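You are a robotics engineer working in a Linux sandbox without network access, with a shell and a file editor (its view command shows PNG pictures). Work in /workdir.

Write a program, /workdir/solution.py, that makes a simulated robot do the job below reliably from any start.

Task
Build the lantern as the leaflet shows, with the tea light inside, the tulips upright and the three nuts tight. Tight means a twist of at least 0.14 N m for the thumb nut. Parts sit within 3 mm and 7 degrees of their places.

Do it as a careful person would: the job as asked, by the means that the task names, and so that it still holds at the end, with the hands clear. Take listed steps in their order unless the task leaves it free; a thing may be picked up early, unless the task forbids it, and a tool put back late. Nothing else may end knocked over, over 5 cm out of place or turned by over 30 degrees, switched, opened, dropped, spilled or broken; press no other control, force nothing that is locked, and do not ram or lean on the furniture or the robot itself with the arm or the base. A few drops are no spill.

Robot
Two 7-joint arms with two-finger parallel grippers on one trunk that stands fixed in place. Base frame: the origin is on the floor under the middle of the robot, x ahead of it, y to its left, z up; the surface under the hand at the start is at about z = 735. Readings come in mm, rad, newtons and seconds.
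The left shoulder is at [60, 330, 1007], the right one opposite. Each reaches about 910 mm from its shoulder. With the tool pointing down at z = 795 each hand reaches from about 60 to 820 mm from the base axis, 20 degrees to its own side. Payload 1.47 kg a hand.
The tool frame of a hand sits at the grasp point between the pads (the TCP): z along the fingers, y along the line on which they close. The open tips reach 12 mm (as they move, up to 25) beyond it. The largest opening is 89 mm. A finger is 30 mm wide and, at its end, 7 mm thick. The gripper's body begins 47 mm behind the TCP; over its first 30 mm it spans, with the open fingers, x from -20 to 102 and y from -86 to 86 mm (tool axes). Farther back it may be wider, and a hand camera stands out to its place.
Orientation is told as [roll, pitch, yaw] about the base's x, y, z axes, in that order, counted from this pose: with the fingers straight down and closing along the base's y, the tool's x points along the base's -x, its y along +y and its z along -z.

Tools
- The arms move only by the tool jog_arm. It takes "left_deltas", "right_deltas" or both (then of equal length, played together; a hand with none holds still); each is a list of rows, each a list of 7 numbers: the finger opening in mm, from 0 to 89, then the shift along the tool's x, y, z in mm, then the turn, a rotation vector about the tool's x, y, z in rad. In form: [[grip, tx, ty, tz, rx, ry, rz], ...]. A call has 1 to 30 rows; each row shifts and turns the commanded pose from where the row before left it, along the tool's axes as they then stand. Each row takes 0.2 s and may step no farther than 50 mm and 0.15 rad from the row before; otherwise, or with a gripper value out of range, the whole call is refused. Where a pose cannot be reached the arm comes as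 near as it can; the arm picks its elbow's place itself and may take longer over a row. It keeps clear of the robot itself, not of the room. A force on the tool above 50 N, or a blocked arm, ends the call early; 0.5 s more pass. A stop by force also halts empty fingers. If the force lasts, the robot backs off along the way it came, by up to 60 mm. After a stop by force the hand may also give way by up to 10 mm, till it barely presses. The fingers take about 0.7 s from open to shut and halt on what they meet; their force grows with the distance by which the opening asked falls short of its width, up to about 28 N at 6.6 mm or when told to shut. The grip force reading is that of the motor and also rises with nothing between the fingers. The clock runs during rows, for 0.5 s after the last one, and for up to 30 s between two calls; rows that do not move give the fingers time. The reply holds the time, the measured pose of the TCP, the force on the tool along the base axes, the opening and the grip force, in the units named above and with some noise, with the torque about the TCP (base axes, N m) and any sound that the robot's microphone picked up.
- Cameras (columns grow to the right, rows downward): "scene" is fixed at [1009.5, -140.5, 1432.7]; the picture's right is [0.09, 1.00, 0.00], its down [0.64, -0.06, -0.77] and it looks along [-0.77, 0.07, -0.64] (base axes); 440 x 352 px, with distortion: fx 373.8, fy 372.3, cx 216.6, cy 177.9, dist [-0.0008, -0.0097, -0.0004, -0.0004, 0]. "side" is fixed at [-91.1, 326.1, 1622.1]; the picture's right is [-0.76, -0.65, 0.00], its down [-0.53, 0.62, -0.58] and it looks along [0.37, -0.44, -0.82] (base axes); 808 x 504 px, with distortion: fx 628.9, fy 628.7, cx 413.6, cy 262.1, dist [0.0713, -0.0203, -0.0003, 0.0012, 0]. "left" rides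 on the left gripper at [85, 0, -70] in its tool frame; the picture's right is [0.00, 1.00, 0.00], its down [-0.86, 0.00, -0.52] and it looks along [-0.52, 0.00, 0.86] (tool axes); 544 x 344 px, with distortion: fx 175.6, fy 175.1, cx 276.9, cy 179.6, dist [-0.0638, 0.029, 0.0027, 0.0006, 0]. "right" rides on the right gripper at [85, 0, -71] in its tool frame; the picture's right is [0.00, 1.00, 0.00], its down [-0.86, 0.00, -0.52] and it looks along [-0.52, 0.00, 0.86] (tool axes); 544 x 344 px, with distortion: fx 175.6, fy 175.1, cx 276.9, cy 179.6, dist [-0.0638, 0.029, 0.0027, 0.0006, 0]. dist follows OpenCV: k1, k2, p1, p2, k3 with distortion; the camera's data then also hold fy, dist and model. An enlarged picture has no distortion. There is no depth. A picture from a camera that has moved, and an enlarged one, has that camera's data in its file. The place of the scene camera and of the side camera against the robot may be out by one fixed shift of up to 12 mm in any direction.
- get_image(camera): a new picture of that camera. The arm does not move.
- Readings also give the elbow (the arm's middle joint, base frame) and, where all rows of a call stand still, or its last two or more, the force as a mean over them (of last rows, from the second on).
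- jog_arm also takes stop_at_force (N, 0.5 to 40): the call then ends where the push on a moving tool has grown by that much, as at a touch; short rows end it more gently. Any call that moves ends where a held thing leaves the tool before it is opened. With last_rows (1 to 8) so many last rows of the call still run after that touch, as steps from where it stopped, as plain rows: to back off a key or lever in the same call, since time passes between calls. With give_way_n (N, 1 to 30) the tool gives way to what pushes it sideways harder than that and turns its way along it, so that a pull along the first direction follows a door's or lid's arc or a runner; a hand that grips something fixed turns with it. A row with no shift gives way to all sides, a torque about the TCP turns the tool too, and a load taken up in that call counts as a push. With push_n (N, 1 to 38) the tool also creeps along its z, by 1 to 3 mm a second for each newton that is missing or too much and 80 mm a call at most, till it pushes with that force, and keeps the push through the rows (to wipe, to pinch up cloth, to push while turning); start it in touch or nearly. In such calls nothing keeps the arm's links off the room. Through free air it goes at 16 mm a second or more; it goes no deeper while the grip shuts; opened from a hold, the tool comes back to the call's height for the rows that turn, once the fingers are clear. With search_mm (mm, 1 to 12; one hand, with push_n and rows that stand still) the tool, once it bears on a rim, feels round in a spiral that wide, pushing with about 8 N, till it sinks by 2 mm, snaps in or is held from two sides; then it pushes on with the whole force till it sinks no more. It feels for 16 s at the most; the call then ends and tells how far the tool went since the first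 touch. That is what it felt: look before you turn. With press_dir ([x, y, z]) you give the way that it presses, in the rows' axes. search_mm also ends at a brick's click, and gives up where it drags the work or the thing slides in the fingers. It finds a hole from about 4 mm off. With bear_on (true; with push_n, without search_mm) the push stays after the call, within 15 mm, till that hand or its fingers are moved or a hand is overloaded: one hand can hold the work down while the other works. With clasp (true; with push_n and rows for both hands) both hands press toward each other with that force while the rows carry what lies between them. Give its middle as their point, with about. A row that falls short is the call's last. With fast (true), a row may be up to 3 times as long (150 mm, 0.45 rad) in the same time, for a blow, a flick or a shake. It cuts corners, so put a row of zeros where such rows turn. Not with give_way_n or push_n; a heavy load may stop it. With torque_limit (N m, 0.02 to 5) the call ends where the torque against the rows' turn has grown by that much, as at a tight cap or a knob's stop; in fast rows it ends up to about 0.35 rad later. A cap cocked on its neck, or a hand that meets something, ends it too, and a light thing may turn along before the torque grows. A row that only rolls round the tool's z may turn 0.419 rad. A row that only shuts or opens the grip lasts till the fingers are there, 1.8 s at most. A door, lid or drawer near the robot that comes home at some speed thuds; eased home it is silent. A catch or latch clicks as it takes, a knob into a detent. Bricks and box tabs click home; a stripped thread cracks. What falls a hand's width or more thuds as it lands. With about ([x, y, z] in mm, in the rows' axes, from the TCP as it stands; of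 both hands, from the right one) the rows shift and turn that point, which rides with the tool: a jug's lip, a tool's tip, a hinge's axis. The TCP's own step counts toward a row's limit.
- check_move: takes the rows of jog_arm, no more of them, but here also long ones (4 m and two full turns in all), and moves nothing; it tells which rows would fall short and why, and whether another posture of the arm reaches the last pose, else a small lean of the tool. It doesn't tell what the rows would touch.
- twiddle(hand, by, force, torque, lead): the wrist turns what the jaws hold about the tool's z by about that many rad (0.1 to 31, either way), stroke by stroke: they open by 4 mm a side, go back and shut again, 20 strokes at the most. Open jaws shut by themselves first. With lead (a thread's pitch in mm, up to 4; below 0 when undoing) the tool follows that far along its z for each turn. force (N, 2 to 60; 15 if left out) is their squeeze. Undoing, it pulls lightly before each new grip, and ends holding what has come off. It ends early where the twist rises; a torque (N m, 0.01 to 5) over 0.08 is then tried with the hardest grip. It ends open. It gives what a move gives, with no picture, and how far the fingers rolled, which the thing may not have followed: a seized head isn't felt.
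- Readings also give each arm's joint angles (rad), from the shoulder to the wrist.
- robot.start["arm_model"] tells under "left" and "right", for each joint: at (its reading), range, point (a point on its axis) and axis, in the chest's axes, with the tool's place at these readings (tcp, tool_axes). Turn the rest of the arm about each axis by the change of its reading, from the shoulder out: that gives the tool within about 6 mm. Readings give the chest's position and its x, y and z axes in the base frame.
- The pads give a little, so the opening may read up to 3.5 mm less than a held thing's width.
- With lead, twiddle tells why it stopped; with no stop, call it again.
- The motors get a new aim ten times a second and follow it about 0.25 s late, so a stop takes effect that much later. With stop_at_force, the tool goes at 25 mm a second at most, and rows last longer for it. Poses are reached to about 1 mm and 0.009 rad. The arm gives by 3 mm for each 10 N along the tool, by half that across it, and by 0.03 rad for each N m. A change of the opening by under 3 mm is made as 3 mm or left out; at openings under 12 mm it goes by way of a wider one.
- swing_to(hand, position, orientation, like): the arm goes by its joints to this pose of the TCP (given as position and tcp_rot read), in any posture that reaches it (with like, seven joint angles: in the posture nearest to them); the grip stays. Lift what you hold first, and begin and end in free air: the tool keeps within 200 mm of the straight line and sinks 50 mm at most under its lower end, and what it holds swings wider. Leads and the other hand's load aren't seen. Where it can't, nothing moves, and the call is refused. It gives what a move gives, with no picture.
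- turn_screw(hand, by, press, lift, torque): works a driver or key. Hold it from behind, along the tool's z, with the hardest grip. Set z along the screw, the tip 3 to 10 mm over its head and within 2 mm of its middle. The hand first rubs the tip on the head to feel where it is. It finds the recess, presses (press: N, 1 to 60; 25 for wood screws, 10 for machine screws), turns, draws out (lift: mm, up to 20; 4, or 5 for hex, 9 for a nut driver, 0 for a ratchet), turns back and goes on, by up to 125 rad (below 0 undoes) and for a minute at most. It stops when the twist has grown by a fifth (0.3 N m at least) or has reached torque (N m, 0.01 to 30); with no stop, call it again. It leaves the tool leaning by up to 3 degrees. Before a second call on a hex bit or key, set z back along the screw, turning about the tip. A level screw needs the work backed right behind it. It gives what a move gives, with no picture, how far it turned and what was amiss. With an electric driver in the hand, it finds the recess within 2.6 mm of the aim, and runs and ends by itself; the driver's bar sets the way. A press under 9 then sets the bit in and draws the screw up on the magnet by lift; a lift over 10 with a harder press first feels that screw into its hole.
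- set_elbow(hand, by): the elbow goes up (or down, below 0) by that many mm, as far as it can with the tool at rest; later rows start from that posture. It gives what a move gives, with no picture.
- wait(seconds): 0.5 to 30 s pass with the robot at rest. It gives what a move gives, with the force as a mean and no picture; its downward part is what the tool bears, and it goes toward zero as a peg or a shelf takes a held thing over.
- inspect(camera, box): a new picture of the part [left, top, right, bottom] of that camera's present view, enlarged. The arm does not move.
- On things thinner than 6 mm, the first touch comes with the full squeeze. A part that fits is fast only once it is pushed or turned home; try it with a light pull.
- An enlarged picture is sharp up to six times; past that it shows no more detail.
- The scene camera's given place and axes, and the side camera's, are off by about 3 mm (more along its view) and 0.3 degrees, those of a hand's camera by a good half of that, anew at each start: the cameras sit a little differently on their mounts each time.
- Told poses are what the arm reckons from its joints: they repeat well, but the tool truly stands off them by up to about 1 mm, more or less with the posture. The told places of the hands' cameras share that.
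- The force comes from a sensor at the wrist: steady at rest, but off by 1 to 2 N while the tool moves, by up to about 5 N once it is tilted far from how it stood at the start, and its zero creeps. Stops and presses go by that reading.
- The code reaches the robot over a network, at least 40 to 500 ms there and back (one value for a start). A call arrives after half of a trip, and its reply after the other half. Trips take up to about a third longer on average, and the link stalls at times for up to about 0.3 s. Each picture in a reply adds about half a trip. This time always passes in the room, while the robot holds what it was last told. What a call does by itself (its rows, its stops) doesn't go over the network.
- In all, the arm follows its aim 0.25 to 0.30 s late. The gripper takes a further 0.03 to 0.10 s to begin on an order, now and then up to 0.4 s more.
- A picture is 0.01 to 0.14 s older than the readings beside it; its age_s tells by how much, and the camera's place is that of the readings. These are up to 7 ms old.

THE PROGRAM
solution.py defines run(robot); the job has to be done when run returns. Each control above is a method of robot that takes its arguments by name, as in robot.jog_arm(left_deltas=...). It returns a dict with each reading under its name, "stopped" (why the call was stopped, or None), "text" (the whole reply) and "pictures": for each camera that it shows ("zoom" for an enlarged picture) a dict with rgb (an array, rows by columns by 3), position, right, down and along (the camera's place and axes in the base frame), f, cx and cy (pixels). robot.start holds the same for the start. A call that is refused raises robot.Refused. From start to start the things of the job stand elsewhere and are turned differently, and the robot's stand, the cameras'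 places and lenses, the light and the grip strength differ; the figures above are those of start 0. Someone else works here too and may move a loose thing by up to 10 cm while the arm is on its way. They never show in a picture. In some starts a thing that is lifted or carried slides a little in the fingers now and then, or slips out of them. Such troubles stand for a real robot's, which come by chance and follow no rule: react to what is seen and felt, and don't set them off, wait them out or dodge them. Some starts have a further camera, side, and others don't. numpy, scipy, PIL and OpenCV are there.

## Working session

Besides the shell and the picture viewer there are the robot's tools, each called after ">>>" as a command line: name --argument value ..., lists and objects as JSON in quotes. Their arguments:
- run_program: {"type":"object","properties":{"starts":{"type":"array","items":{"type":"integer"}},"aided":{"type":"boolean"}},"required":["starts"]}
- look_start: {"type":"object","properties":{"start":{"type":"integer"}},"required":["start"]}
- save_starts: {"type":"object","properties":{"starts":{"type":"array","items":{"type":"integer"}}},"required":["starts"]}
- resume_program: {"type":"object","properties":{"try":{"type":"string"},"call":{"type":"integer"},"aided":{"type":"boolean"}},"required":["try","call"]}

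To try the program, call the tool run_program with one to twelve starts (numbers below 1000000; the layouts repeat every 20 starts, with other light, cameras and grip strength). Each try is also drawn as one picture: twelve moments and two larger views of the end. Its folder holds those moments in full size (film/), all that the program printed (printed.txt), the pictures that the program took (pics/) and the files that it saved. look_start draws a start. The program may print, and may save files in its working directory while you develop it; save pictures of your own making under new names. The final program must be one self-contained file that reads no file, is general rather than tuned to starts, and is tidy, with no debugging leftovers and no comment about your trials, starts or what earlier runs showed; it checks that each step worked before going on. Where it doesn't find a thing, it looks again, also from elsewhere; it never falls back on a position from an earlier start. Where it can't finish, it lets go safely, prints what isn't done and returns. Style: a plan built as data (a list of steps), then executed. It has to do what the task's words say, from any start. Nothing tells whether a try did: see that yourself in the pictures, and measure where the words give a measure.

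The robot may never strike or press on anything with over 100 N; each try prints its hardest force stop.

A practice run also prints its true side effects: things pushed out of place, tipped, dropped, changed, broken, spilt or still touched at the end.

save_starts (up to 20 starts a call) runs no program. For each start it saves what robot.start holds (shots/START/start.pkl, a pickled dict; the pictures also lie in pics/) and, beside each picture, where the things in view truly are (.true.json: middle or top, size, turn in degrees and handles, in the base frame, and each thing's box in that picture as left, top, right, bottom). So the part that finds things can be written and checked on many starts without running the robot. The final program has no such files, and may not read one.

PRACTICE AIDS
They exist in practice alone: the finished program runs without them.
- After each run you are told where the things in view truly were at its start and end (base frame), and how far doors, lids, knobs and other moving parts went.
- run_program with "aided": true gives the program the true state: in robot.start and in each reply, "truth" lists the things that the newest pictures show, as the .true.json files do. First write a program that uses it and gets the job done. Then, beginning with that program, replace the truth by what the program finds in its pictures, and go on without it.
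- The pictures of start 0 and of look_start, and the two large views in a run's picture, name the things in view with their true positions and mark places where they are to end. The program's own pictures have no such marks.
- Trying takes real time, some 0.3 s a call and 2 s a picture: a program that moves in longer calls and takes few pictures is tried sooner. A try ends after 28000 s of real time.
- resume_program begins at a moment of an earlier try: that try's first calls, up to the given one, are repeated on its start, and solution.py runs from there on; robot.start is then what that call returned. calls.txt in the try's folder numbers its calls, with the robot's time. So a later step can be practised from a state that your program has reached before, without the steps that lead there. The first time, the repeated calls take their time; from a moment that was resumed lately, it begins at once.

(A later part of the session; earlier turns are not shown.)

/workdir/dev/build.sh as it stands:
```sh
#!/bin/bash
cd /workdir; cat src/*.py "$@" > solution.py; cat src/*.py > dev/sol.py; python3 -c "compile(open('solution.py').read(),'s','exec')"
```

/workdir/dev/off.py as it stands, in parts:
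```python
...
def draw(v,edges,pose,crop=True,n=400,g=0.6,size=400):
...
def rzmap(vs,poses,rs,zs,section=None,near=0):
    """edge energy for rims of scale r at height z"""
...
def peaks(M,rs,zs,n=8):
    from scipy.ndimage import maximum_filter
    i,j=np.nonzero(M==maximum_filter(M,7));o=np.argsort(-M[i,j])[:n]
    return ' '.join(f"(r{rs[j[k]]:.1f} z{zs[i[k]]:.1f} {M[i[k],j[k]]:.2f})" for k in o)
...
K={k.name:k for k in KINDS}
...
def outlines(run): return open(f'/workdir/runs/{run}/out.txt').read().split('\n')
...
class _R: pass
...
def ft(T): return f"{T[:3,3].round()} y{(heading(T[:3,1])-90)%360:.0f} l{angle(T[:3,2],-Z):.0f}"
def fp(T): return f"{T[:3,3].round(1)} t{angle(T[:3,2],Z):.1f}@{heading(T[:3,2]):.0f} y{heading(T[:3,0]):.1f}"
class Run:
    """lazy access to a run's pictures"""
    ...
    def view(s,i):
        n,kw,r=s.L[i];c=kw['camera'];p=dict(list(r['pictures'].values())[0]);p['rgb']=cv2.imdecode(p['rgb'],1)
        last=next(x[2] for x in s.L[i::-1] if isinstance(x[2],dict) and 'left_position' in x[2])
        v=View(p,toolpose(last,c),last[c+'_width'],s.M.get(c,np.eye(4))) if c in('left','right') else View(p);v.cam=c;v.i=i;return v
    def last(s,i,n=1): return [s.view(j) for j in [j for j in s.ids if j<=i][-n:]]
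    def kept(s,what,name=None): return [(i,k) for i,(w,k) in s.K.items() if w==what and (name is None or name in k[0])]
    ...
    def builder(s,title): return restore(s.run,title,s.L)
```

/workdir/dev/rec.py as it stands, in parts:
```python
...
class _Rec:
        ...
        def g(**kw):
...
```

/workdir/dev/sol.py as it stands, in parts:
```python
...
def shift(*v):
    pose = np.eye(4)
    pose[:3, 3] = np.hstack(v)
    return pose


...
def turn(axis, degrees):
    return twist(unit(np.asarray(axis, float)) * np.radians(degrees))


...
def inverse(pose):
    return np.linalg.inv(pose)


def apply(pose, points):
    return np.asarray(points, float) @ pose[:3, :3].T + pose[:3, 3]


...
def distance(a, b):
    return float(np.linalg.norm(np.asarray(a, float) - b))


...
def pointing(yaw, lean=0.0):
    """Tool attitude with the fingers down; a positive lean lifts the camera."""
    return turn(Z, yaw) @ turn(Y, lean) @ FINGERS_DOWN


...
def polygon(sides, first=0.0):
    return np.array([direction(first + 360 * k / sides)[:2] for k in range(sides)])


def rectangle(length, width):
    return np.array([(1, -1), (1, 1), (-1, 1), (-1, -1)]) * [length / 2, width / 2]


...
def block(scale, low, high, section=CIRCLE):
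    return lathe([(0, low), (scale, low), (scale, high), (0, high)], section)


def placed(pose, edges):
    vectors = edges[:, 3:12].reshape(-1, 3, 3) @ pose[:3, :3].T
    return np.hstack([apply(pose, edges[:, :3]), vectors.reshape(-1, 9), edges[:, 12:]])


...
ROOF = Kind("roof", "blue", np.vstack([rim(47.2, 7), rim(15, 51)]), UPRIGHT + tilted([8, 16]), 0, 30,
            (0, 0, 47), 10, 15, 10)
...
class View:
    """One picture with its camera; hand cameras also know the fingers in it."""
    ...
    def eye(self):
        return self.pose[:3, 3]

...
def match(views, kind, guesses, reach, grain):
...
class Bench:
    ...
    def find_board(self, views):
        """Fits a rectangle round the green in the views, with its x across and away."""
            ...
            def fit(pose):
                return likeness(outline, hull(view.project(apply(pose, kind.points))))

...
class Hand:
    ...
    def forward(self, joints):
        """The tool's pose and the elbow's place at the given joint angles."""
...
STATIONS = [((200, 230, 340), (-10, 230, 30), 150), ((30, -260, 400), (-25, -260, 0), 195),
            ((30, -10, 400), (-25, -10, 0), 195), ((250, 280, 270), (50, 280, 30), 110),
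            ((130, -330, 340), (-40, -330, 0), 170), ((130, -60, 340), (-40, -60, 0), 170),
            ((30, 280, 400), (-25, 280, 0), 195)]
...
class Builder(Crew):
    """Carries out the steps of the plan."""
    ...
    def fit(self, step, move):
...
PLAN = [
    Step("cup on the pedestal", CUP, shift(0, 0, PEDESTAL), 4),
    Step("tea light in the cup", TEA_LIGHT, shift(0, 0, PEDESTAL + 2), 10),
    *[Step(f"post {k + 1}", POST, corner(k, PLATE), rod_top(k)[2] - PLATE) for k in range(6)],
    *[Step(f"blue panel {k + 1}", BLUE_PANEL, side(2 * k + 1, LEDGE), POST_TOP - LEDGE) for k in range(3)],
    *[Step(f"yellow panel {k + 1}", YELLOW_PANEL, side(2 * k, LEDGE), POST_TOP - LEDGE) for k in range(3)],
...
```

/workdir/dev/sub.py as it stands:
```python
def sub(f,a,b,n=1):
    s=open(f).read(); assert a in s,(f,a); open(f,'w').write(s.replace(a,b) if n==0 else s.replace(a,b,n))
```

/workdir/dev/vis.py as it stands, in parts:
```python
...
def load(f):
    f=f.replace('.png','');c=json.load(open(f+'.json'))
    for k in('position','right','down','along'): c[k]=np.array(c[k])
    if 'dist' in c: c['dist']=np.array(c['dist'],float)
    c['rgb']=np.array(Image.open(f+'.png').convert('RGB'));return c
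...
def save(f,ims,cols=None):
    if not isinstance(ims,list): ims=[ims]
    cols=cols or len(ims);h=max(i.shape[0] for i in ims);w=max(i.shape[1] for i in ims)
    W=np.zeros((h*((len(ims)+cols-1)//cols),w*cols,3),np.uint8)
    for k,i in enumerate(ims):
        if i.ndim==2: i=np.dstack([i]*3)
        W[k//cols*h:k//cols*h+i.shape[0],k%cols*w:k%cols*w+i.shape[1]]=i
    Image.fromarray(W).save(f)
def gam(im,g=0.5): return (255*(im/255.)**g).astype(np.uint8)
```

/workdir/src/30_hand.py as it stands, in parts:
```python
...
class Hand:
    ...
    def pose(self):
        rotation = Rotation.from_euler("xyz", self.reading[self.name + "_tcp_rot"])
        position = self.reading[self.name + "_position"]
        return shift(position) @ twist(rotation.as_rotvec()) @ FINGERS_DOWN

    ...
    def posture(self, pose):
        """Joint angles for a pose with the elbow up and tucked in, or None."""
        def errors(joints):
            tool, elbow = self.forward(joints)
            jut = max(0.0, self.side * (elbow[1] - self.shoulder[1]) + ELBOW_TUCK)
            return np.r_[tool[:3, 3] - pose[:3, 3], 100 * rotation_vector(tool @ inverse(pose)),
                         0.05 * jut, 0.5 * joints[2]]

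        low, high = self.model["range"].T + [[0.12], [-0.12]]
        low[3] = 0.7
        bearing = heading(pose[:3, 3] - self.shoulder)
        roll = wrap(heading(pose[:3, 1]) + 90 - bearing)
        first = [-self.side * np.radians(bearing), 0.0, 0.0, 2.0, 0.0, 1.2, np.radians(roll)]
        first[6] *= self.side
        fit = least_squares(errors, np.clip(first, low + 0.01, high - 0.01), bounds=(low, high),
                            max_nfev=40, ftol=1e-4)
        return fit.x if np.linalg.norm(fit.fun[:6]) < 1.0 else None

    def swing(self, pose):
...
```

View /tmp/m.png

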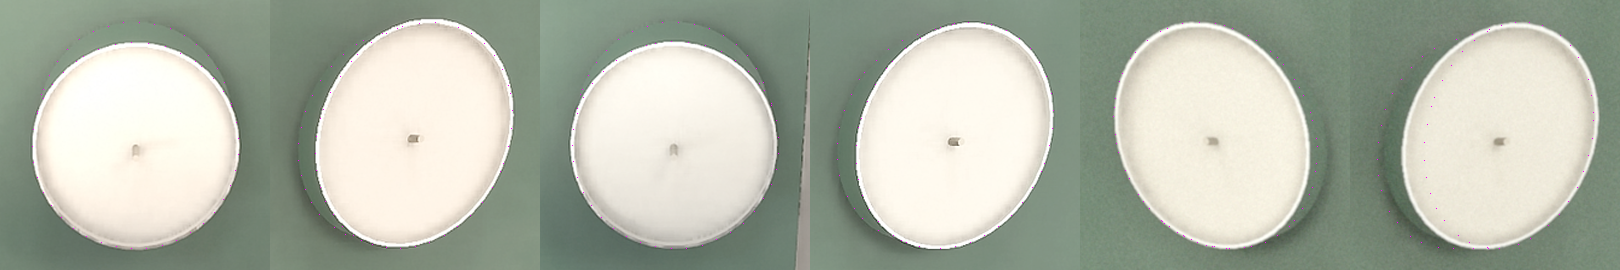

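```bash
cd /workdir
cat > /tmp/a.py <<'E'
from off import *
ims=[]
for s,ii in ((4,(525,)),(10,(543,)),(1,(539,))):
    R=Run(f'014_start{s}')
    for i in ii:
        n,p0,p=R.K[i][1];ims+=[draw(v,K[n].edges,p,crop=False,size=500,n=300) for v in R.last(i,2)]
        st=[int(l.split()[0]) for l in outlines(R.run) if ' stock ' in l and int(l.split()[0])>i][0]
        c=[v for v in R.last(st,7) if v.cam=='left' and abs(v.eye[2]-747-340)<10 and v.eye[0]>R.builder('post 1').bench.board[0,3]+180]
        ims.append(cv2.resize(gam(c[0].rgb,.6),ims[-1].shape[1::-1]))
save('/tmp/m.png',np.vstack([np.hstack(ims[k:k+3]) for k in(0,3,6)]))
E
dev/py /tmp/a.py
```

```text
(no output)
```

View /tmp/m.png

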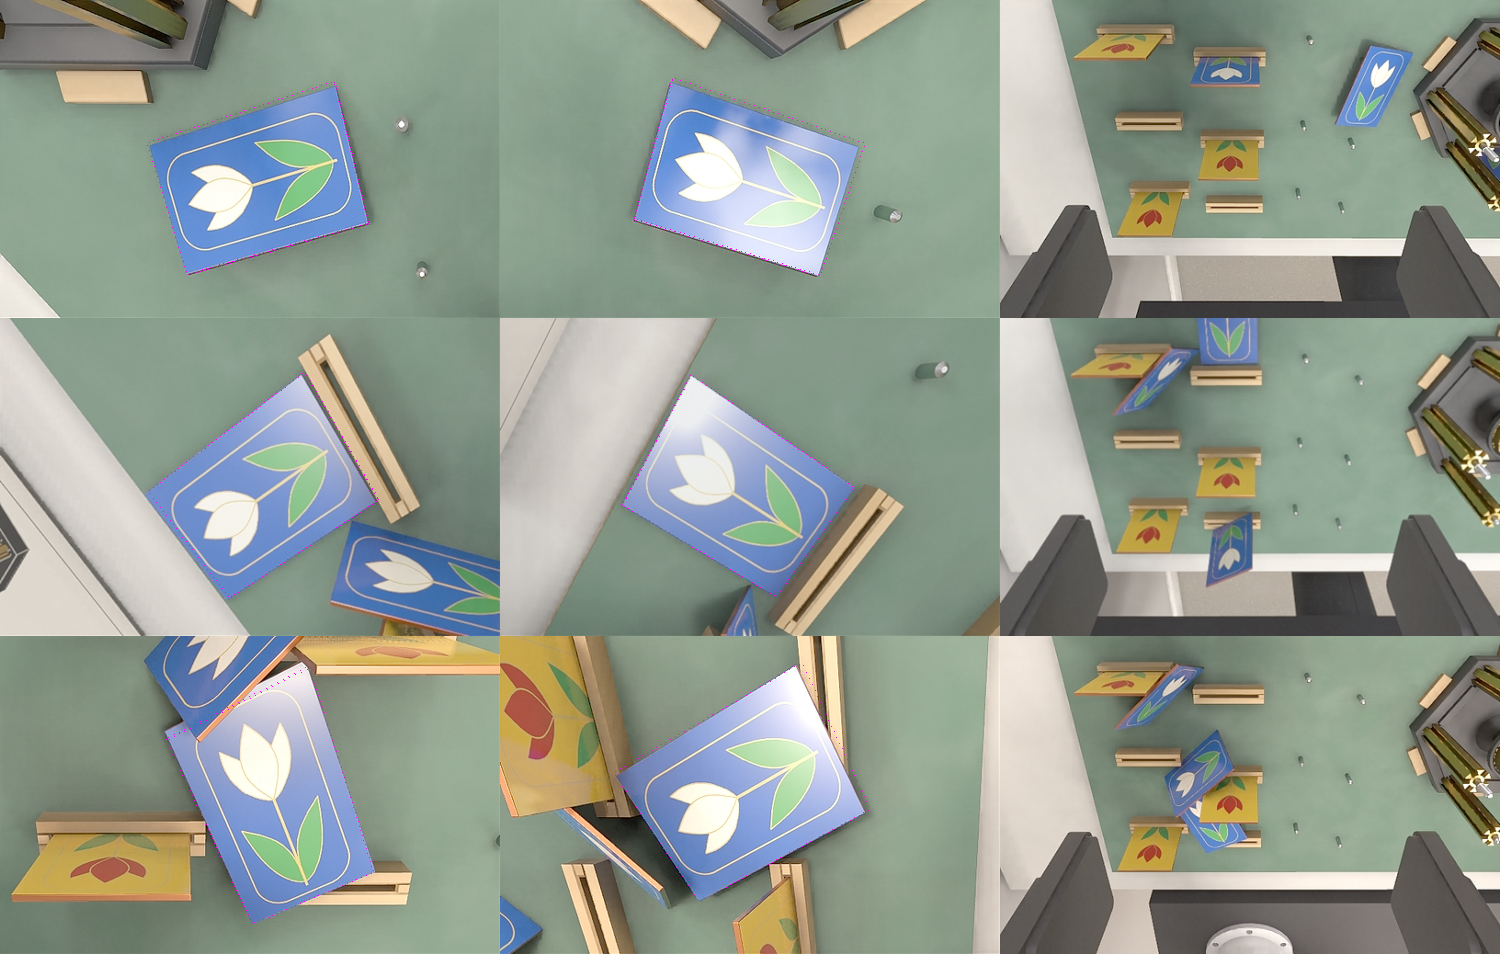

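```bash
cd /workdir
cat > /tmp/a.py <<'E'
from off import *
import re
ok=[];bad=set()
for s in (0,1,4,7,10,17):
    R=Run(f'014_start{s}');B=R.builder('post 1');H={h.name:h for h in B.hands};last=R.L[0][2];E=[]
    for i,(n,kw,q) in enumerate(R.L):
        if n=='swing_to':
            h=kw['hand'];a=np.array(last[h+'_joint angles']);b=np.array(kw['like'])
            if isinstance(q,str): bad.add((h,ft(H[h].forward(b)[0]),str(b.round(1))))
            else:
                c=np.array(q[h+'_joint angles']);ok.append((c[3],c[1],h,ft(H[h].forward(c)[0]),str(c.round(1))))
                if h=='left': E.append((round(max(H[h].forward(a+(c-a)*f)[1][1] for f in np.linspace(0,1,9))),i,round(abs(c-b).max(),1)))
            if s==0 and i in(430,436): print(i,a,b,c,q['left_elbow'],ft(H[h].forward(b)[0]),q['clock']-last['clock'])
        if isinstance(q,dict) and 'left_position' in q: last=q
    print(s,'elbow',[tuple(map(float,e)) for e in sorted(E)[::-1][:5]])
    print('   slides',[(l.split()[0],R.K[int(l.split()[0])][1][0][:4],re.findall(r'\[(.*?)\]',l)[0],re.findall(r'\[(.*?)\]',l)[1].split()[1],l.split('true')[-1] if 'true' in l else '') for l in outlines(R.run) if ' in hand ' in l and (abs(np.array(re.findall(r'\[(.*?)\]',l)[0].split(),float)).max()>2 or 'true' in l and abs(np.array(re.findall(r'\[(.*?)\]',l)[2].split(),float)).max()>2)])
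for b in bad: print('REF',*b)
for o in sorted(set(o[2:] for o in sorted(ok)[::-1][:14])): print('ok',*o)
print(H['left'].model['range'].T,H['left'].model['point'])
E
dev/py /tmp/a.py
```

```text
430 [ 2.04 -0.17 -1.44  2.2  -0.2   0.98 -2.95] [-0.2  -0.51  0.11  2.06  0.06  1.59 -1.67] [ 1.43 -0.22 -0.99  2.17 -0.12  1.11 -2.67] [99.0, 371.1, 1298.9] [ 380.  340. 1127.] y90 l0 3.7000000000000455
436 [ 1.41 -0.26 -0.95  2.08 -0.14  1.23 -2.65] [-0.24 -0.1   0.55  1.99  0.06  1.23  0.29] [-0.18 -0.09  0.5   1.99  0.05  1.24  0.3 ] [82.9, 309.0, 1302.9] [ 487.  180. 1016.] y180 l0 4.199999999999932
0 elbow [(380.0, 436.0, 0.1), (371.0, 430.0, 1.6), (365.0, 4.0, 0.0), (344.0, 427.0, 0.0), (342.0, 2012.0, 0.0)]
   slides [('340', 'post', '0.0 0.1 25.5', '-0.0', ' [0.2 -0.9 -24.5] 1)'), ('477', 'post', '-1.5 0.4 3.1', '-0.9', ' [0.6 -1.0 -1.9] 0)'), ('1271', 'yell', '-2.1 1.3 9.0', '-0.7', ' [5.7 3.9 -19.5] 0)'), ('1282', 'yell', '1.0 0.8 3.0', '0.4', ' [7.3 3.6 -7.9] 5)'), ('1287', 'yell', '1.7 0.9 -0.6', '0.6', ' [7.4 3.3 -4.8] 5)'), ('1292', 'yell', '1.6 -2.7 28.5', '-0.1', ' [6.3 4.4 -5.0] 9)'), ('2077', 'roof', '-0.6 0.3 4.0', '-0.3', ' [-0.8 0.1 0.5] 0)')]
1 elbow [(384.0, 1684.0, 0.0), (383.0, 1788.0, 0.0), (383.0, 130.0, 0.1), (382.0, 1592.0, 0.0), (382.0, 1056.0, 0.0)]
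   slides [('145', 'cup', '0.8 -0.4 -1.6', '0.2', ' [-0.5 -1.4 2.5] 0)'), ('288', 'post', '-1.5 0.5 0.1', '-1.1', ' [-0.1 -0.6 2.1] 1)'), ('325', 'post', '0.4 0.2 2.3', '-0.1', ' [-0.6 -0.6 -1.2] 0)'), ('2505', 'roof', '-1.6 1.1 2.4', '-3.1', ' [0.2 0.5 0.7] 0)')]
4 elbow [(444.0, 6.0, 0.0), (340.0, 846.0, 0.1), (339.0, 859.0, 0.0), (337.0, 664.0, 0.0), (337.0, 640.0, 0.0)]
   slides [('189', 'tea ', '-0.5 -0.4 6.0', '-0.2', ' [0.0 0.1 -5.9] 0)'), ('331', 'post', '-0.5 -0.6 2.3', '-0.0', ' [-0.2 0.3 -1.8] 0)'), ('896', 'ring', '-0.1 0.3 3.6', '0.2', ' [-0.1 -0.5 -3.6] 2)'), ('905', 'ring', '-0.1 0.5 -2.7', '-2.0', ' [0.2 -1.1 2.3] 2)'), ('1117', 'roof', '-2.9 0.6 2.1', '-2.9', ' [-0.2 -1.8 0.6] 0)')]
7 elbow [(388.0, 4.0, 0.0), (332.0, 147.0, 0.0), (330.0, 98.0, 0.0), (330.0, 52.0, 0.0), (329.0, 589.0, 0.0)]
   slides [('750', 'roof', '-2.5 0.6 3.3', '-2.7', ' [0.2 -1.4 0.9] 0)')]
10 elbow [(351.0, 4.0, 0.0), (346.0, 1352.0, 0.0), (345.0, 1355.0, 0.0), (333.0, 261.0, 0.0), (328.0, 1292.0, 0.0)]
   slides [('159', 'tea ', '-2.0 0.8 2.0', '-6.4', ' [0.7 -0.8 -3.6] 18)'), ('164', 'tea ', '-2.0 -0.3 3.3', '-8.5', ' [1.1 -0.8 -3.0] 18)'), ('373', 'post', '0.5 0.7 -2.1', '-0.1', ' [0.2 -0.4 0.9] 0)'), ('407', 'post', '-1.0 -0.6 19.7', '-0.1', ' [-0.2 0.1 -18.3] 0)'), ('1370', 'yell', '-0.2 -0.3 21.0', '0.5', ' [-0.5 -0.0 -19.7] 0)'), ('1592', 'roof', '-2.3 1.3 0.7', '-3.5', ' [0.2 -0.8 1.9] 1)')]
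17 elbow [(355.0, 428.0, 0.1), (351.0, 432.0, 0.1), (342.0, 99.0, 0.0), (342.0, 96.0, 0.0), (333.0, 606.0, 0.0)]
   slides [('521', 'yell', '-1.2 0.9 -4.2', '-0.0', ' [0.8 1.2 0.1] 0)'), ('526', 'yell', '-0.4 1.0 4.6', '0.0', ' [0.4 0.5 -3.3] 1)'), ('806', 'roof', '-2.9 0.6 4.1', '-2.9', ' [1.1 -0.7 0.4] 0)')]
REF right [ 123. -438.  922.] y210 l0 [-1.5 -1.6  0.3  3.   0.3  1.7 -2. ]
REF left [ 197. -186.  922.] y154 l32 [ 1.5  0.2  0.   1.9 -0.7  1.   1.4]
REF right [ 135. -407.  922.] y180 l0 [-1.3 -1.7  0.3  3.   0.3  1.8 -1.3]
REF right [ 146. -450.  922.] y210 l0 [-1.4 -1.4  0.3  3.   0.3  1.6 -1.9]
REF right [ 156. -272.  922.] y270 l0 [-0.1 -1.7  0.4  3.   0.4  1.8 -1.6]
REF left [ 197. -187.  922.] y13 l32 [ 1.5  0.2  0.   1.9 -0.7  1.  -1. ]
REF left [ 197. -187.  922.] y14 l32 [ 1.5  0.3  0.   1.9 -0.7  1.  -1. ]
REF right [ 198. -261.  922.] y300 l0 [-0.  -1.4  0.4  3.   0.4  1.5 -2.1]
REF left [ 197. -187.  922.] y334 l32 [ 1.5  0.2  0.   1.9 -0.7  1.  -1.8]
REF left [ 197. -187.  922.] y193 l32 [ 1.5  0.2  0.   1.9 -0.7  1.   2.1]
ok left [213. 363. 920.] y210 l0 [-0.2 -1.3  0.   3.   0.   1.4  0.3]
ok left [217. 231. 921.] y180 l0 [ 0.  -1.2  0.5  2.9  0.4  1.4  0.1]
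ok left [227. 290. 920.] y210 l0 [-0.  -1.2  0.2  3.   0.2  1.4  0.5]
ok left [228. 266. 920.] y150 l0 [-0.  -1.2  0.3  3.   0.3  1.4 -0.5]
ok left [245. 367. 921.] y120 l0 [-0.2 -1.1  0.   3.   0.   1.3 -1.3]
ok left [250. 353. 921.] y90 l0 [-0.1 -1.1 -0.   2.9 -0.   1.3 -1.7]
ok left [251. 276. 922.] y90 l0 [-0.1 -1.1  0.3  2.9  0.3  1.3 -1.6]
ok left [252. 277. 921.] y90 l0 [-0.1 -1.1  0.3  2.9  0.3  1.3 -1.6]
ok left [252. 277. 922.] y90 l0 [-0.1 -1.1  0.3  2.9  0.3  1.3 -1.6]
ok right [ 154. -469.  922.] y240 l0 [-0.9 -1.2 -0.   3.  -0.   1.4 -2. ]
ok right [ 177. -480.  922.] y240 l0 [-0.9 -1.1 -0.   2.9 -0.   1.3 -2. ]
ok right [ 210. -278.  920.] y150 l0 [-0.  -1.3  0.3  3.   0.3  1.5  0.5]
ok right [ 213. -304.  921.] y180 l0 [-0.  -1.3  0.2  3.   0.2  1.5 -0. ]
ok right [ 348. -155.  922.] y193 l30 [ 0.1 -0.9  0.7  2.9  0.4  0.5  0.1]
[[-3.05 -2.02 -3.05 -0.05 -3.05 -1.66 -3.05]
 [ 3.05  2.06  3.05  3.16  3.05  3.11  3.05]] [[ 60.  330.    0. ]
 [ 60.  330.    0. ]
 [ 47.9 199.8 262.2]
 [ 94.1 221.2 275. ]
 [402.8 380.3 327.3]
 [402.8 380.3 327.3]
 [467.1 420.7 230.3]]
```

```bash
cd /workdir && cat > /tmp/e.py <<'E'
from sub import sub
f='src/30_hand.py'
sub(f,'''        low[3] = 0.7
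''','''        low[1:4], high[2] = (-1.3, -0.8, 0.7), 0.8
''')
sub(f,'''        return fit.x if np.linalg.norm(fit.fun[:6]) < 1.0 else None
''','''        cramped = distance(apply(pose, -150 * Z)[:2], self.shoulder[:2] * [1, -1]) < 270
        return None if cramped or np.linalg.norm(fit.fun[:6]) > 1.0 else fit.x
''')
E
dev/py /tmp/e.py; dev/build.sh dev/rec.py; cat > /tmp/a.py <<'E'
from off import *
from off import _R
for s in range(20):
    s0=pickle.load(open(f'shots/{s}/start.pkl','rb'));r=_R();r.start=s0;r.get_image=lambda camera:s0
    B=Builder(r);b=B.bench;b.find_board([View(s0['pictures']['scene'])]);h=B.hands[0];edge=b.board[1,3]+b.half[1]
    a=np.array(s0['left_joint angles'])
    def bulge(*P):
        J=[a]+[h.posture(p) for p in P]
        return round(max(h.forward(u+(v-u)*f)[1][1] for u,v in zip(J,J[1:]) for f in np.linspace(0,1,11))-edge)
    park=shift(380,b.board[1,3]+390,1127)@pointing(90);st=shift(apply(b.board,STATIONS[2][0]))@pointing(180)@shift(-h.camera[:3,3])
    here=shift(h.pose[:3,3])@pointing(90)
    print(s,round(edge),a.round(1),'start',round(h.forward(a)[1][1]-edge),'park',bulge(park),'station',bulge(st),'via',bulge(here,park),bulge(here,st))
E
dev/py /tmp/a.py
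```

```text
0 346 [ 0.7 -0.3 -0.3  2.2 -0.1  1.2 -2.7] start 19 park 19 station 19 via 19 19
1 484 [-0.7 -0.6  0.5  2.3  0.3  1.4  2.8] start -254 park -182 station -179 via -179 -179
2 418 [ 1.5  0.5 -1.8  2.   0.5  1.3  2.7] start -220 park -61 station -107 via -78 -78
3 358 [ 0.7 -0.3 -0.2  2.  -0.1  1.4 -2.7] start 0 park 1 station 0 via 0 0
4 448 [ 1.  -0.5 -0.6  2.2 -0.3  1.4 -2.7] start -4 park -4 station -4 via -4 -4
5 439 [ 0.6 -0.4 -0.3  2.2 -0.1  1.3 -2.7] start -50 park -50 station -50 via -50 -50
6 440 [-1.6 -0.3  1.2  2.   0.3  1.3  2.6] start -191 park -135 station -134 via -132 -132
7 388 [ 0.6 -0.4 -0.3  2.2 -0.1  1.4 -2.7] start 0 park 0 station 0 via 0 0
8 505 [ 1.4 -0.9 -0.8  2.2 -0.6  1.7 -2.3] start 33 park 33 station 33 via 33 33
9 385 [ 0.7 -0.4 -0.3  2.2 -0.1  1.3 -2.7] start -5 park -5 station -5 via -5 -5
10 344 [ 0.7 -0.2 -0.2  2.1 -0.   1.2 -2.7] start 1 park 7 station 1 via 1 1
11 453 [ 0.9 -0.7 -0.5  2.2 -0.3  1.6 -2.6] start 9 park 9 station 9 via 9 9
12 507 [-1.5 -0.4  1.   1.9  0.3  1.4  2.5] start -266 park -203 station -201 via -201 -201
13 400 [ 0.9 -0.4 -0.4  2.1 -0.2  1.3 -2.6] start -8 park -8 station -8 via -8 -8
14 485 [-0.6 -0.1  0.3  2.1  0.   1.2  2.8] start -157 park -157 station -157 via -157 -157
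15 352 [ 0.7 -0.2 -0.2  2.  -0.1  1.4 -2.7] start -5 park 0 station -5 via -5 -5
16 390 [ 1.3 -0.4 -1.1  2.  -0.3  1.3 -2.8] start 31 park 31 station 31 via 31 31
17 484 [-1.5 -0.5  1.   1.9  0.4  1.5  2.6] start -263 park -182 station -178 via -178 -175
18 402 [ 0.9 -0.4 -0.5  2.1 -0.2  1.4 -2.6] start 0 park 0 station 0 via 0 0
19 343 [ 0.7 -0.2 -0.2  2.  -0.   1.3 -2.6] start 0 park 7 station 0 via 0 0
```

```bash
cd /workdir && cat > /tmp/a.py <<'E'
from off import *
# sizes of roof, tea light, stand, pin
for nm,rs,zs in(('roof',np.arange(8,52,.25),np.arange(-4,66,.25)),('tea',np.arange(0.5,22,.1),np.arange(-3,28,.2))):
  vs=[];ps=[]
  for s in (7,4,1):
    R=Run(f'014_start{s}');i,(n,p0,p)=R.kept('measure',nm)[-1];j,(n,q)=R.kept('last look',nm)[-1];top=R.builder('post 1').bench.top
    T=shift(q[:2,3],top)
    v=R.last(i,2)+[R.view(j)];P=[T]*3
    k,(n,held)=R.kept('in hand',nm)[0]
    if s!=4: w=R.view(k);v.append(w);P.append(w.tool@held@inverse(q)@T)
    M=rzmap(v,P,rs,zs);print(nm,s,peaks(M,rs,zs,7))
    vs+=v;ps+=P
  if nm=='roof': ims=[draw(v,ROOF.edges,p,crop=False,size=400,n=150) for v,p in list(zip(vs,ps))[:4]]
R=Run('014_start10');v=R.last(543,2);b=R.builder('blue panel 2').bench
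print([fp(h.pose) for h in b.holders])
E=np.vstack([placed(shift(606,198,b.top)@turn(Z,90),block(1,0,13.5,rectangle(62,13))),placed(shift(620,128,b.top),block(2.6,0,18,polygon(12)))])
ims+=[draw(w,E,np.eye(4),crop=False,size=800,n=300) for w in v]
save('/tmp/m.png',np.vstack([np.hstack(ims[:4]),np.hstack(ims[4:])]))
E
dev/py /tmp/a.py
```

```text
Traceback (most recent call last):
  File "/tmp/a.py", line 11, in <module>
    M=rzmap(v,P,rs,zs);print(nm,s,peaks(M,rs,zs,7))
  File "/workdir/dev/off.py", line 59, in rzmap
    sx,sy=(cv2.remap(m,uv[...,0],uv[...,1],cv2.INTER_LINEAR) for m in(gx,gy))
    ^^^^^
  File "/workdir/dev/off.py", line 59, in <genexpr>
    sx,sy=(cv2.remap(m,uv[...,0],uv[...,1],cv2.INTER_LINEAR) for m in(gx,gy))
           ~~~~~~~~~^^^^^^^^^^^^^^^^^^^^^^^^^^^^^^^^^^^^^^^^
cv2.error: OpenCV(4.12.0) /io/opencv/modules/imgproc/src/imgwarp.cpp:1713: error: (-215:Assertion failed) dst.cols < SHRT_MAX && dst.rows < SHRT_MAX && src.cols < SHRT_MAX && src.rows < SHRT_MAX in function 'remap'
```

View /tmp/m.png

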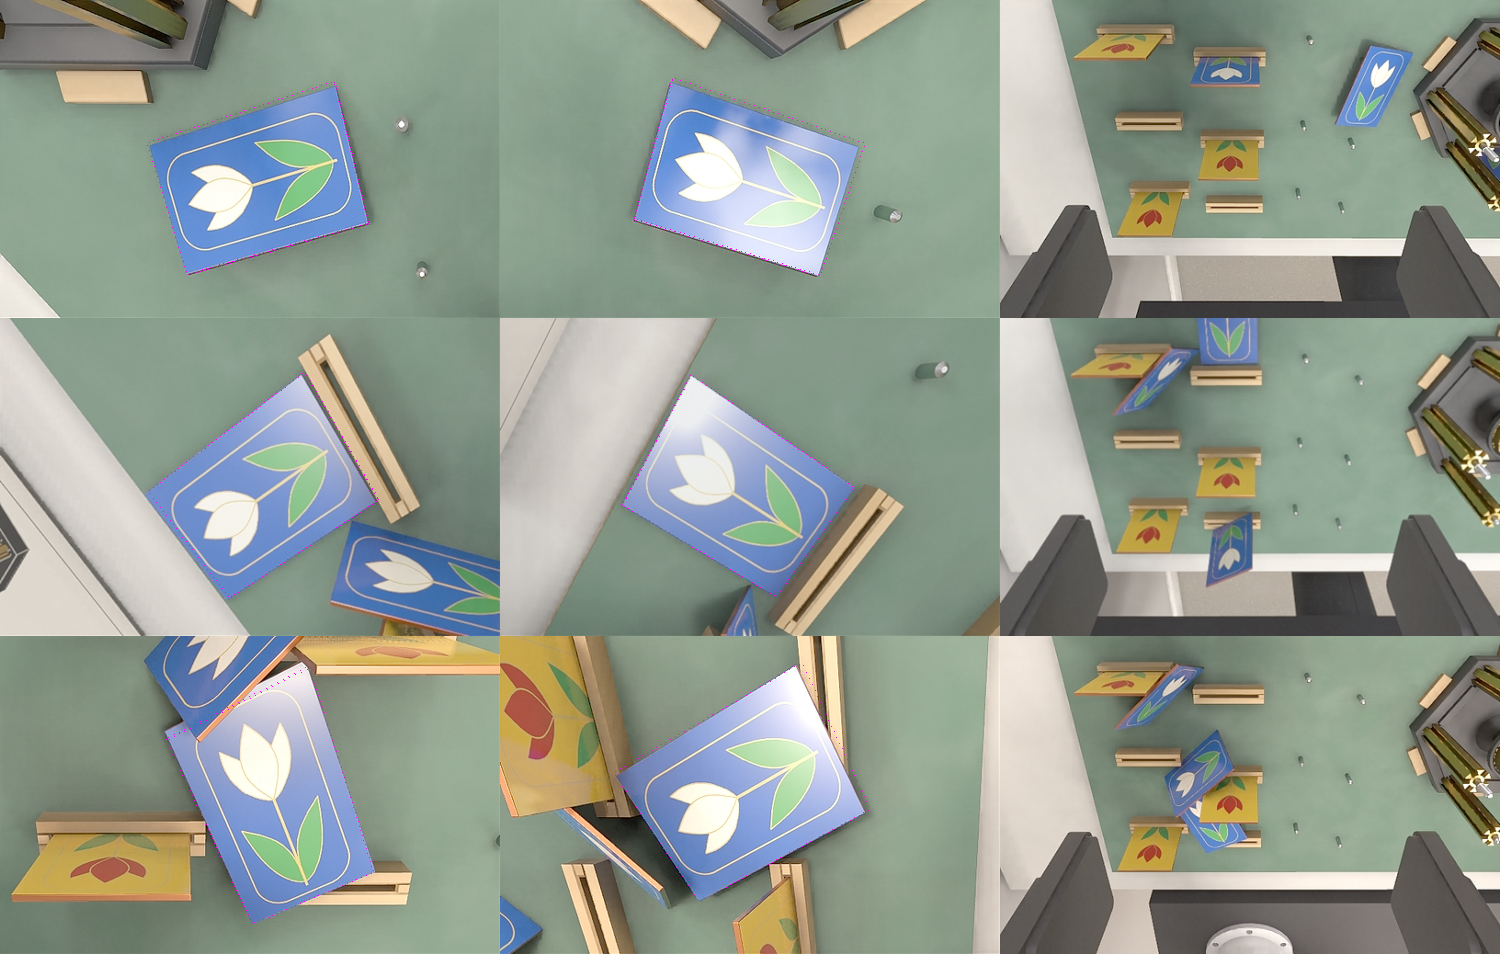

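```bash
cd /workdir && sed -i 's/np.arange(-4,66,.25)/np.arange(-4,66,.5)/; s/np.arange(-3,28,.2)/np.arange(-3,28,.3)/' /tmp/a.py && rm /tmp/m.png && dev/py /tmp/a.py
```

```text
roof 7 (r15.0 z47.5 2.03) (r47.0 z8.0 1.74) (r12.0 z28.5 1.47) (r13.8 z37.0 1.36) (r10.0 z19.5 1.32) (r8.8 z8.0 1.30) (r8.2 z35.5 1.22)
roof 4 (r15.0 z49.5 2.04) (r46.5 z10.0 1.88) (r12.5 z31.5 1.59) (r8.0 z12.0 1.43) (r9.5 z18.5 1.40) (r20.5 z33.5 1.38) (r39.2 z26.5 1.34)
roof 1 (r15.5 z48.0 1.97) (r47.2 z8.5 1.76) (r44.8 z13.5 1.60) (r12.2 z30.0 1.48) (r17.2 z39.0 1.34) (r8.0 z22.0 1.32) (r14.2 z40.0 1.32)
tea 7 (r19.1 z19.8 2.38) (r18.9 z17.7 2.04) (r0.9 z18.6 1.76) (r17.3 z17.7 1.54) (r17.1 z19.5 1.54) (r19.1 z1.2 1.35) (r0.6 z24.9 1.28)
tea 4 (r19.1 z20.1 2.51) (r1.1 z20.7 1.62) (r17.1 z19.8 1.52) (r16.7 z22.8 1.44) (r0.5 z21.6 1.40) (r0.5 z25.2 1.35) (r21.1 z5.4 1.29)
tea 1 (r19.1 z19.5 2.41) (r1.0 z18.6 1.71) (r17.3 z19.2 1.62) (r17.4 z17.4 1.57) (r19.2 z0.9 1.38) (r20.4 z3.0 1.31) (r21.3 z4.8 1.30)
['[620.2 128.2 746.4] t0.0@-22 y59.9', '[600.4  78.2 745.7] t0.0@-21 y179.9', '[515.5  78.  746.4] t0.0@-8 y-119.7', '[535.5 128.3 746. ] t0.0@-22 y120.1', '[430.3  78.1 746. ] t0.0@-38 y-120.1', '[450.4 127.9 746. ] t0.0@-7 y60.0', '[438.3 198.7 745.8] t0.0@-144 y89.9', '[543.1 278.6 745.5] t0.0@-112 y89.9', '[608.3 198.1 745.8] t0.0@-67 y90.0']
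```

View /tmp/m.png

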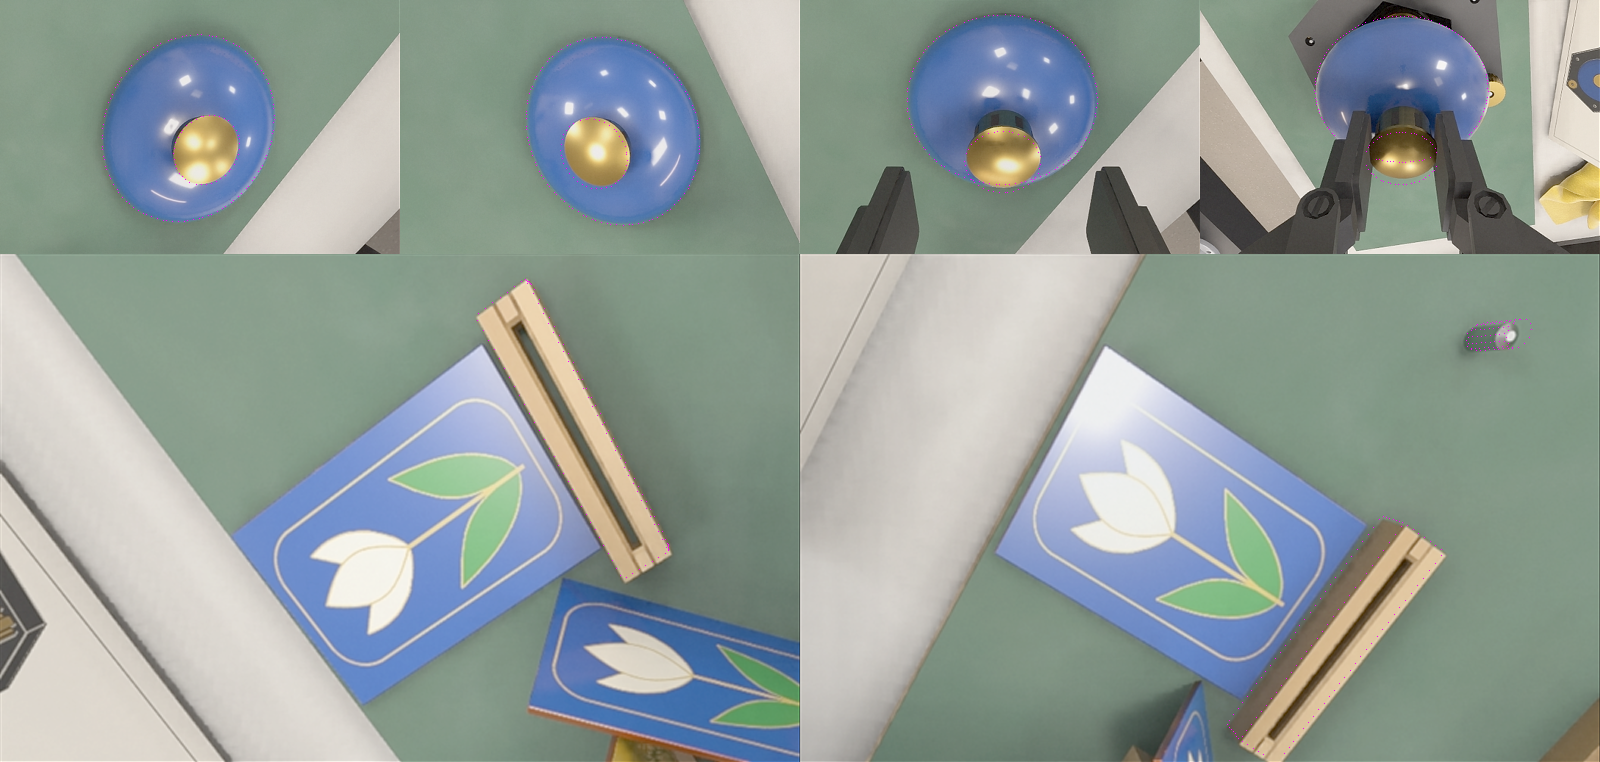

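```bash
cd /workdir && cat runs/014_start*/out.txt | grep twiddle | grep -v "'stopped': None" | sed "s/.*> //; s/'clock.*rolled'//; s/, 'pictures.*//" | awk '{print}' | cut -c1-100 | sed 's/the twist at the wrist rose to the torque asked for/OK/' | tr '\n' ';'; echo; cat > /tmp/a.py <<'E'
import re,glob,numpy as np,collections
np.set_printoptions(suppress=True,precision=1,linewidth=200)
D=collections.defaultdict(list)
for f in glob.glob('runs/014_start*/out.txt'):
    for l in open(f):
        m=re.match(r'\d+ check (.*) (\S+) \[(.*)\] \[(.*)\]',l)
        if m: D[m[1]].append([float(m[2]),*map(float,m[3].split()),*map(float,m[4].split())])
for k,v in D.items():
    v=np.array(v);g=v[v[:,0]>.25];print(k,sorted(v[:,0].tolist())[:7],g[:,1:].min(0),g[:,1:].max(0))
E
python3 /tmp/a.py; sed -n '/== nut 1/,/== nut 2/p' runs/014_start4/out.txt | cut -c1-150 | head -12;  sed -n '/== top ring/,/== nut 1/p' runs/014_start4/out.txt | cut -c1-150; cat runs/014_start*/out.txt | grep -c ' search ';  cat runs/014_start{7,17,1,4}/out.txt | grep -E ' search |==' | grep -B1 search | cut -c1-20 | grep == | tr '\n' ' '
```

```text
2.58 {'stopped': 'OK', : 2.443, 'strokes': 3;5.28 {'stopped': 'OK', : 2.566, 'strokes': 3;4.08 {'stopped': 'OK', : 0.175, 'strokes': 2;3.17 {'stopped': 'OK', : 18.064, 'strokes': 8;2.19 {'stopped': 'OK', : 18.047, 'strokes': 9;6.53 {'stopped': 'OK', : 3.211, 'strokes': 4;-1.57 {'stopped': 'OK', : 17.785, 'strokes': 9;1.07 {'stopped': 'OK', : 3.299, 'strokes': 4;0.51 {'stopped': 'OK', : 2.67, 'strokes': 3;4.90 {'stopped': 'OK', : 3.84, 'strokes': 4;1.78 {'stopped': 'OK', : 18.204, 'strokes': 8;2.63 {'stopped': 'OK', : 2.566, 'strokes': 3;-0.07 {'stopped': 'OK', : 18.204, 'strokes': 8;11.45 {'stopped': 'the grip shut on nothing', : 10.123, 'strokes': 6;-0.19 {'stopped':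 'OK', : 18.186, 'strokes': 8;1.25 {'stopped': 'OK', : 18.186, 'strokes': 8;3.87 {'stopped': 'OK', : 18.029, 'strokes': 8;2.39 {'stopped': 'OK', : 18.012, 'strokes': 8;
cup [0.42, 0.48, 0.54, 0.63, 0.66] [ 0.  -0.6 -0.3 -0.6 -0.5 -0. ] [ 0.7  0.5  0.8  0.3  0.3 -0. ]
tea light [0.41, 0.5, 0.52, 0.59, 0.6, 0.68] [-0.3 -0.6 -0.3 -1.5 -0.8 -0. ] [ 0.5  1.2  2.1  2.3  1.  -0. ]
post [0.07, 0.46, 0.47, 0.47, 0.53, 0.54, 0.56] [-0.8 -0.6 -0.9 -0.2 -0.2 -0.4] [0.8 0.6 1.4 0.1 0.1 0.9]
ring [0.52, 0.58, 0.62, 0.65, 0.71, 0.75] [-0.6 -0.2  0.4 -0.1 -0.1 -0.8] [0.3 1.1 1.4 0.2 0.1 1. ]
nut [0.44, 0.44, 0.49, 0.5, 0.52, 0.53, 0.53] [-0.7 -0.8 -0.2 -0.5 -0.7 -0. ] [ 0.3  0.8  1.3  0.7  0.8 -0. ]
roof [0.42, 0.42, 0.43, 0.43, 0.43, 0.45] [-0.2 -0.1 -0.4  0.2 -0.5  0. ] [0.4 0.8 0.2 0.8 0.6 0. ]
blue panel [0.11, 0.31, 0.58, 0.62, 0.64, 0.88, 0.91] [-1.  -0.7 -1.1 -0.   0.  -0.6] [1.3 0.8 0.6 1.4 2.2 0.5]
yellow panel [0.09, 0.42, 0.48, 0.49, 0.54, 0.58, 0.6] [-0.7 -0.7 -0.1 -0.  -0.1 -0.5] [1.  0.5 0.7 0.2 0.1 0.4]
918 == nut 1 1439
924 measure nut 0.55 <[508.5 -364.2 744.4] tilt90.0@-79 yaw10.7> moved [0.3 0.8 0.5]
929 last look 0.48 [0.6 -0.4 -0.0] right <[511.7 -380.9 764.6] yaw281 lean30/-0>
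932 grip 19.10 [-0.7 -1.6 -1.3] [-0.2 0.3 0.2]
937 rest <[489.7 -270.1 751.8] tilt30.0@-120 yaw-120.0> tool <[494.3 -262.6 776.4] yaw240 lean-30/0> -0.34
947 measure nut 0.71 <[491.0 -268.7 747.4] tilt1.1@-79 yaw0.0> moved [2.9 3.8 1.6]
952 last look 0.65 [0.3 -0.1 0.1] right <[491.0 -268.8 775.4] yaw225 lean0/0>
955 grip 20.90 [-0.8 -0.9 0.2] [0.6 -0.2 -0.4]
960 in hand 0.66 [0.6 0.4 -0.4] [-0.0 0.1 -0.0] 20.90 
963 lower False [-0.5 0.3 -3.9] [-0.4 -0.4 0.1]
964 twiddle <[569.2 110.6 884.0] yaw54 lean0/0> 3.03 {'stopped': None, 'clock': 1567.2, 'fingers rolled': 19.199, 'strokes': 7, 'pictures': {}}
967 twiddle <[569.5 110.9 880.9] yaw113 lean-0/1> -0.07 {'stopped': 'the twist at the wrist rose to the torque asked for', 'clock': 1645.4, 'fingers r
876 == top ring 1362
883 measure ring 0.77 <[604.7 -129.0 747.3] tilt0.2@29 yaw51.6> moved [-1.0 -0.6 1.5]
888 last look 0.88 [-0.1 0.3 -0.0] right <[556.3 -148.1 773.6] yaw292 lean0/-0>
891 grip 27.50 [-0.9 -1.2 0.4] [0.5 -0.1 0.1]
896 in hand 0.61 [-0.1 0.3 3.6] [1.0 0.2 -0.1] 27.50 (true [-0.1 -0.5 -3.6] 2)
903 lower True [0.2 0.3 2.0] [-0.7 -0.2 -0.8]
905 in hand 0.72 [-0.1 0.5 -2.7] [-1.1 -2.0 0.4] 27.50 (true [0.2 -1.1 2.3] 2)
906 search None [-0.3 0.4 2.2] [3.7 -0.5 1.3]
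907 lower True [-0.3 0.4 2.2] [3.0 0.1 -1.0]
909 in hand 0.54 [-0.5 -0.1 1.5] [0.8 2.9 -1.0] 27.90 (true [-1.0 -1.6 -1.2] 0)
918 check ring 0.75 [-0.6 -0.2 1.4] [-0.1 -0.1 -0.8]
918 == nut 1 1439
24
204 == post 2 267 339 == post 6 489 177 == post 1 233 213 == post 2 294 249 == post 3 356 318 == post 5 476 354 == post 6 539 458 == blue panel 3  496 == yellow panel  605 == top ring 960 192 == post 1 248 228 == post 2 308 264 == post 3 366 202 == post 1 277 876 == top ring 1362 
```

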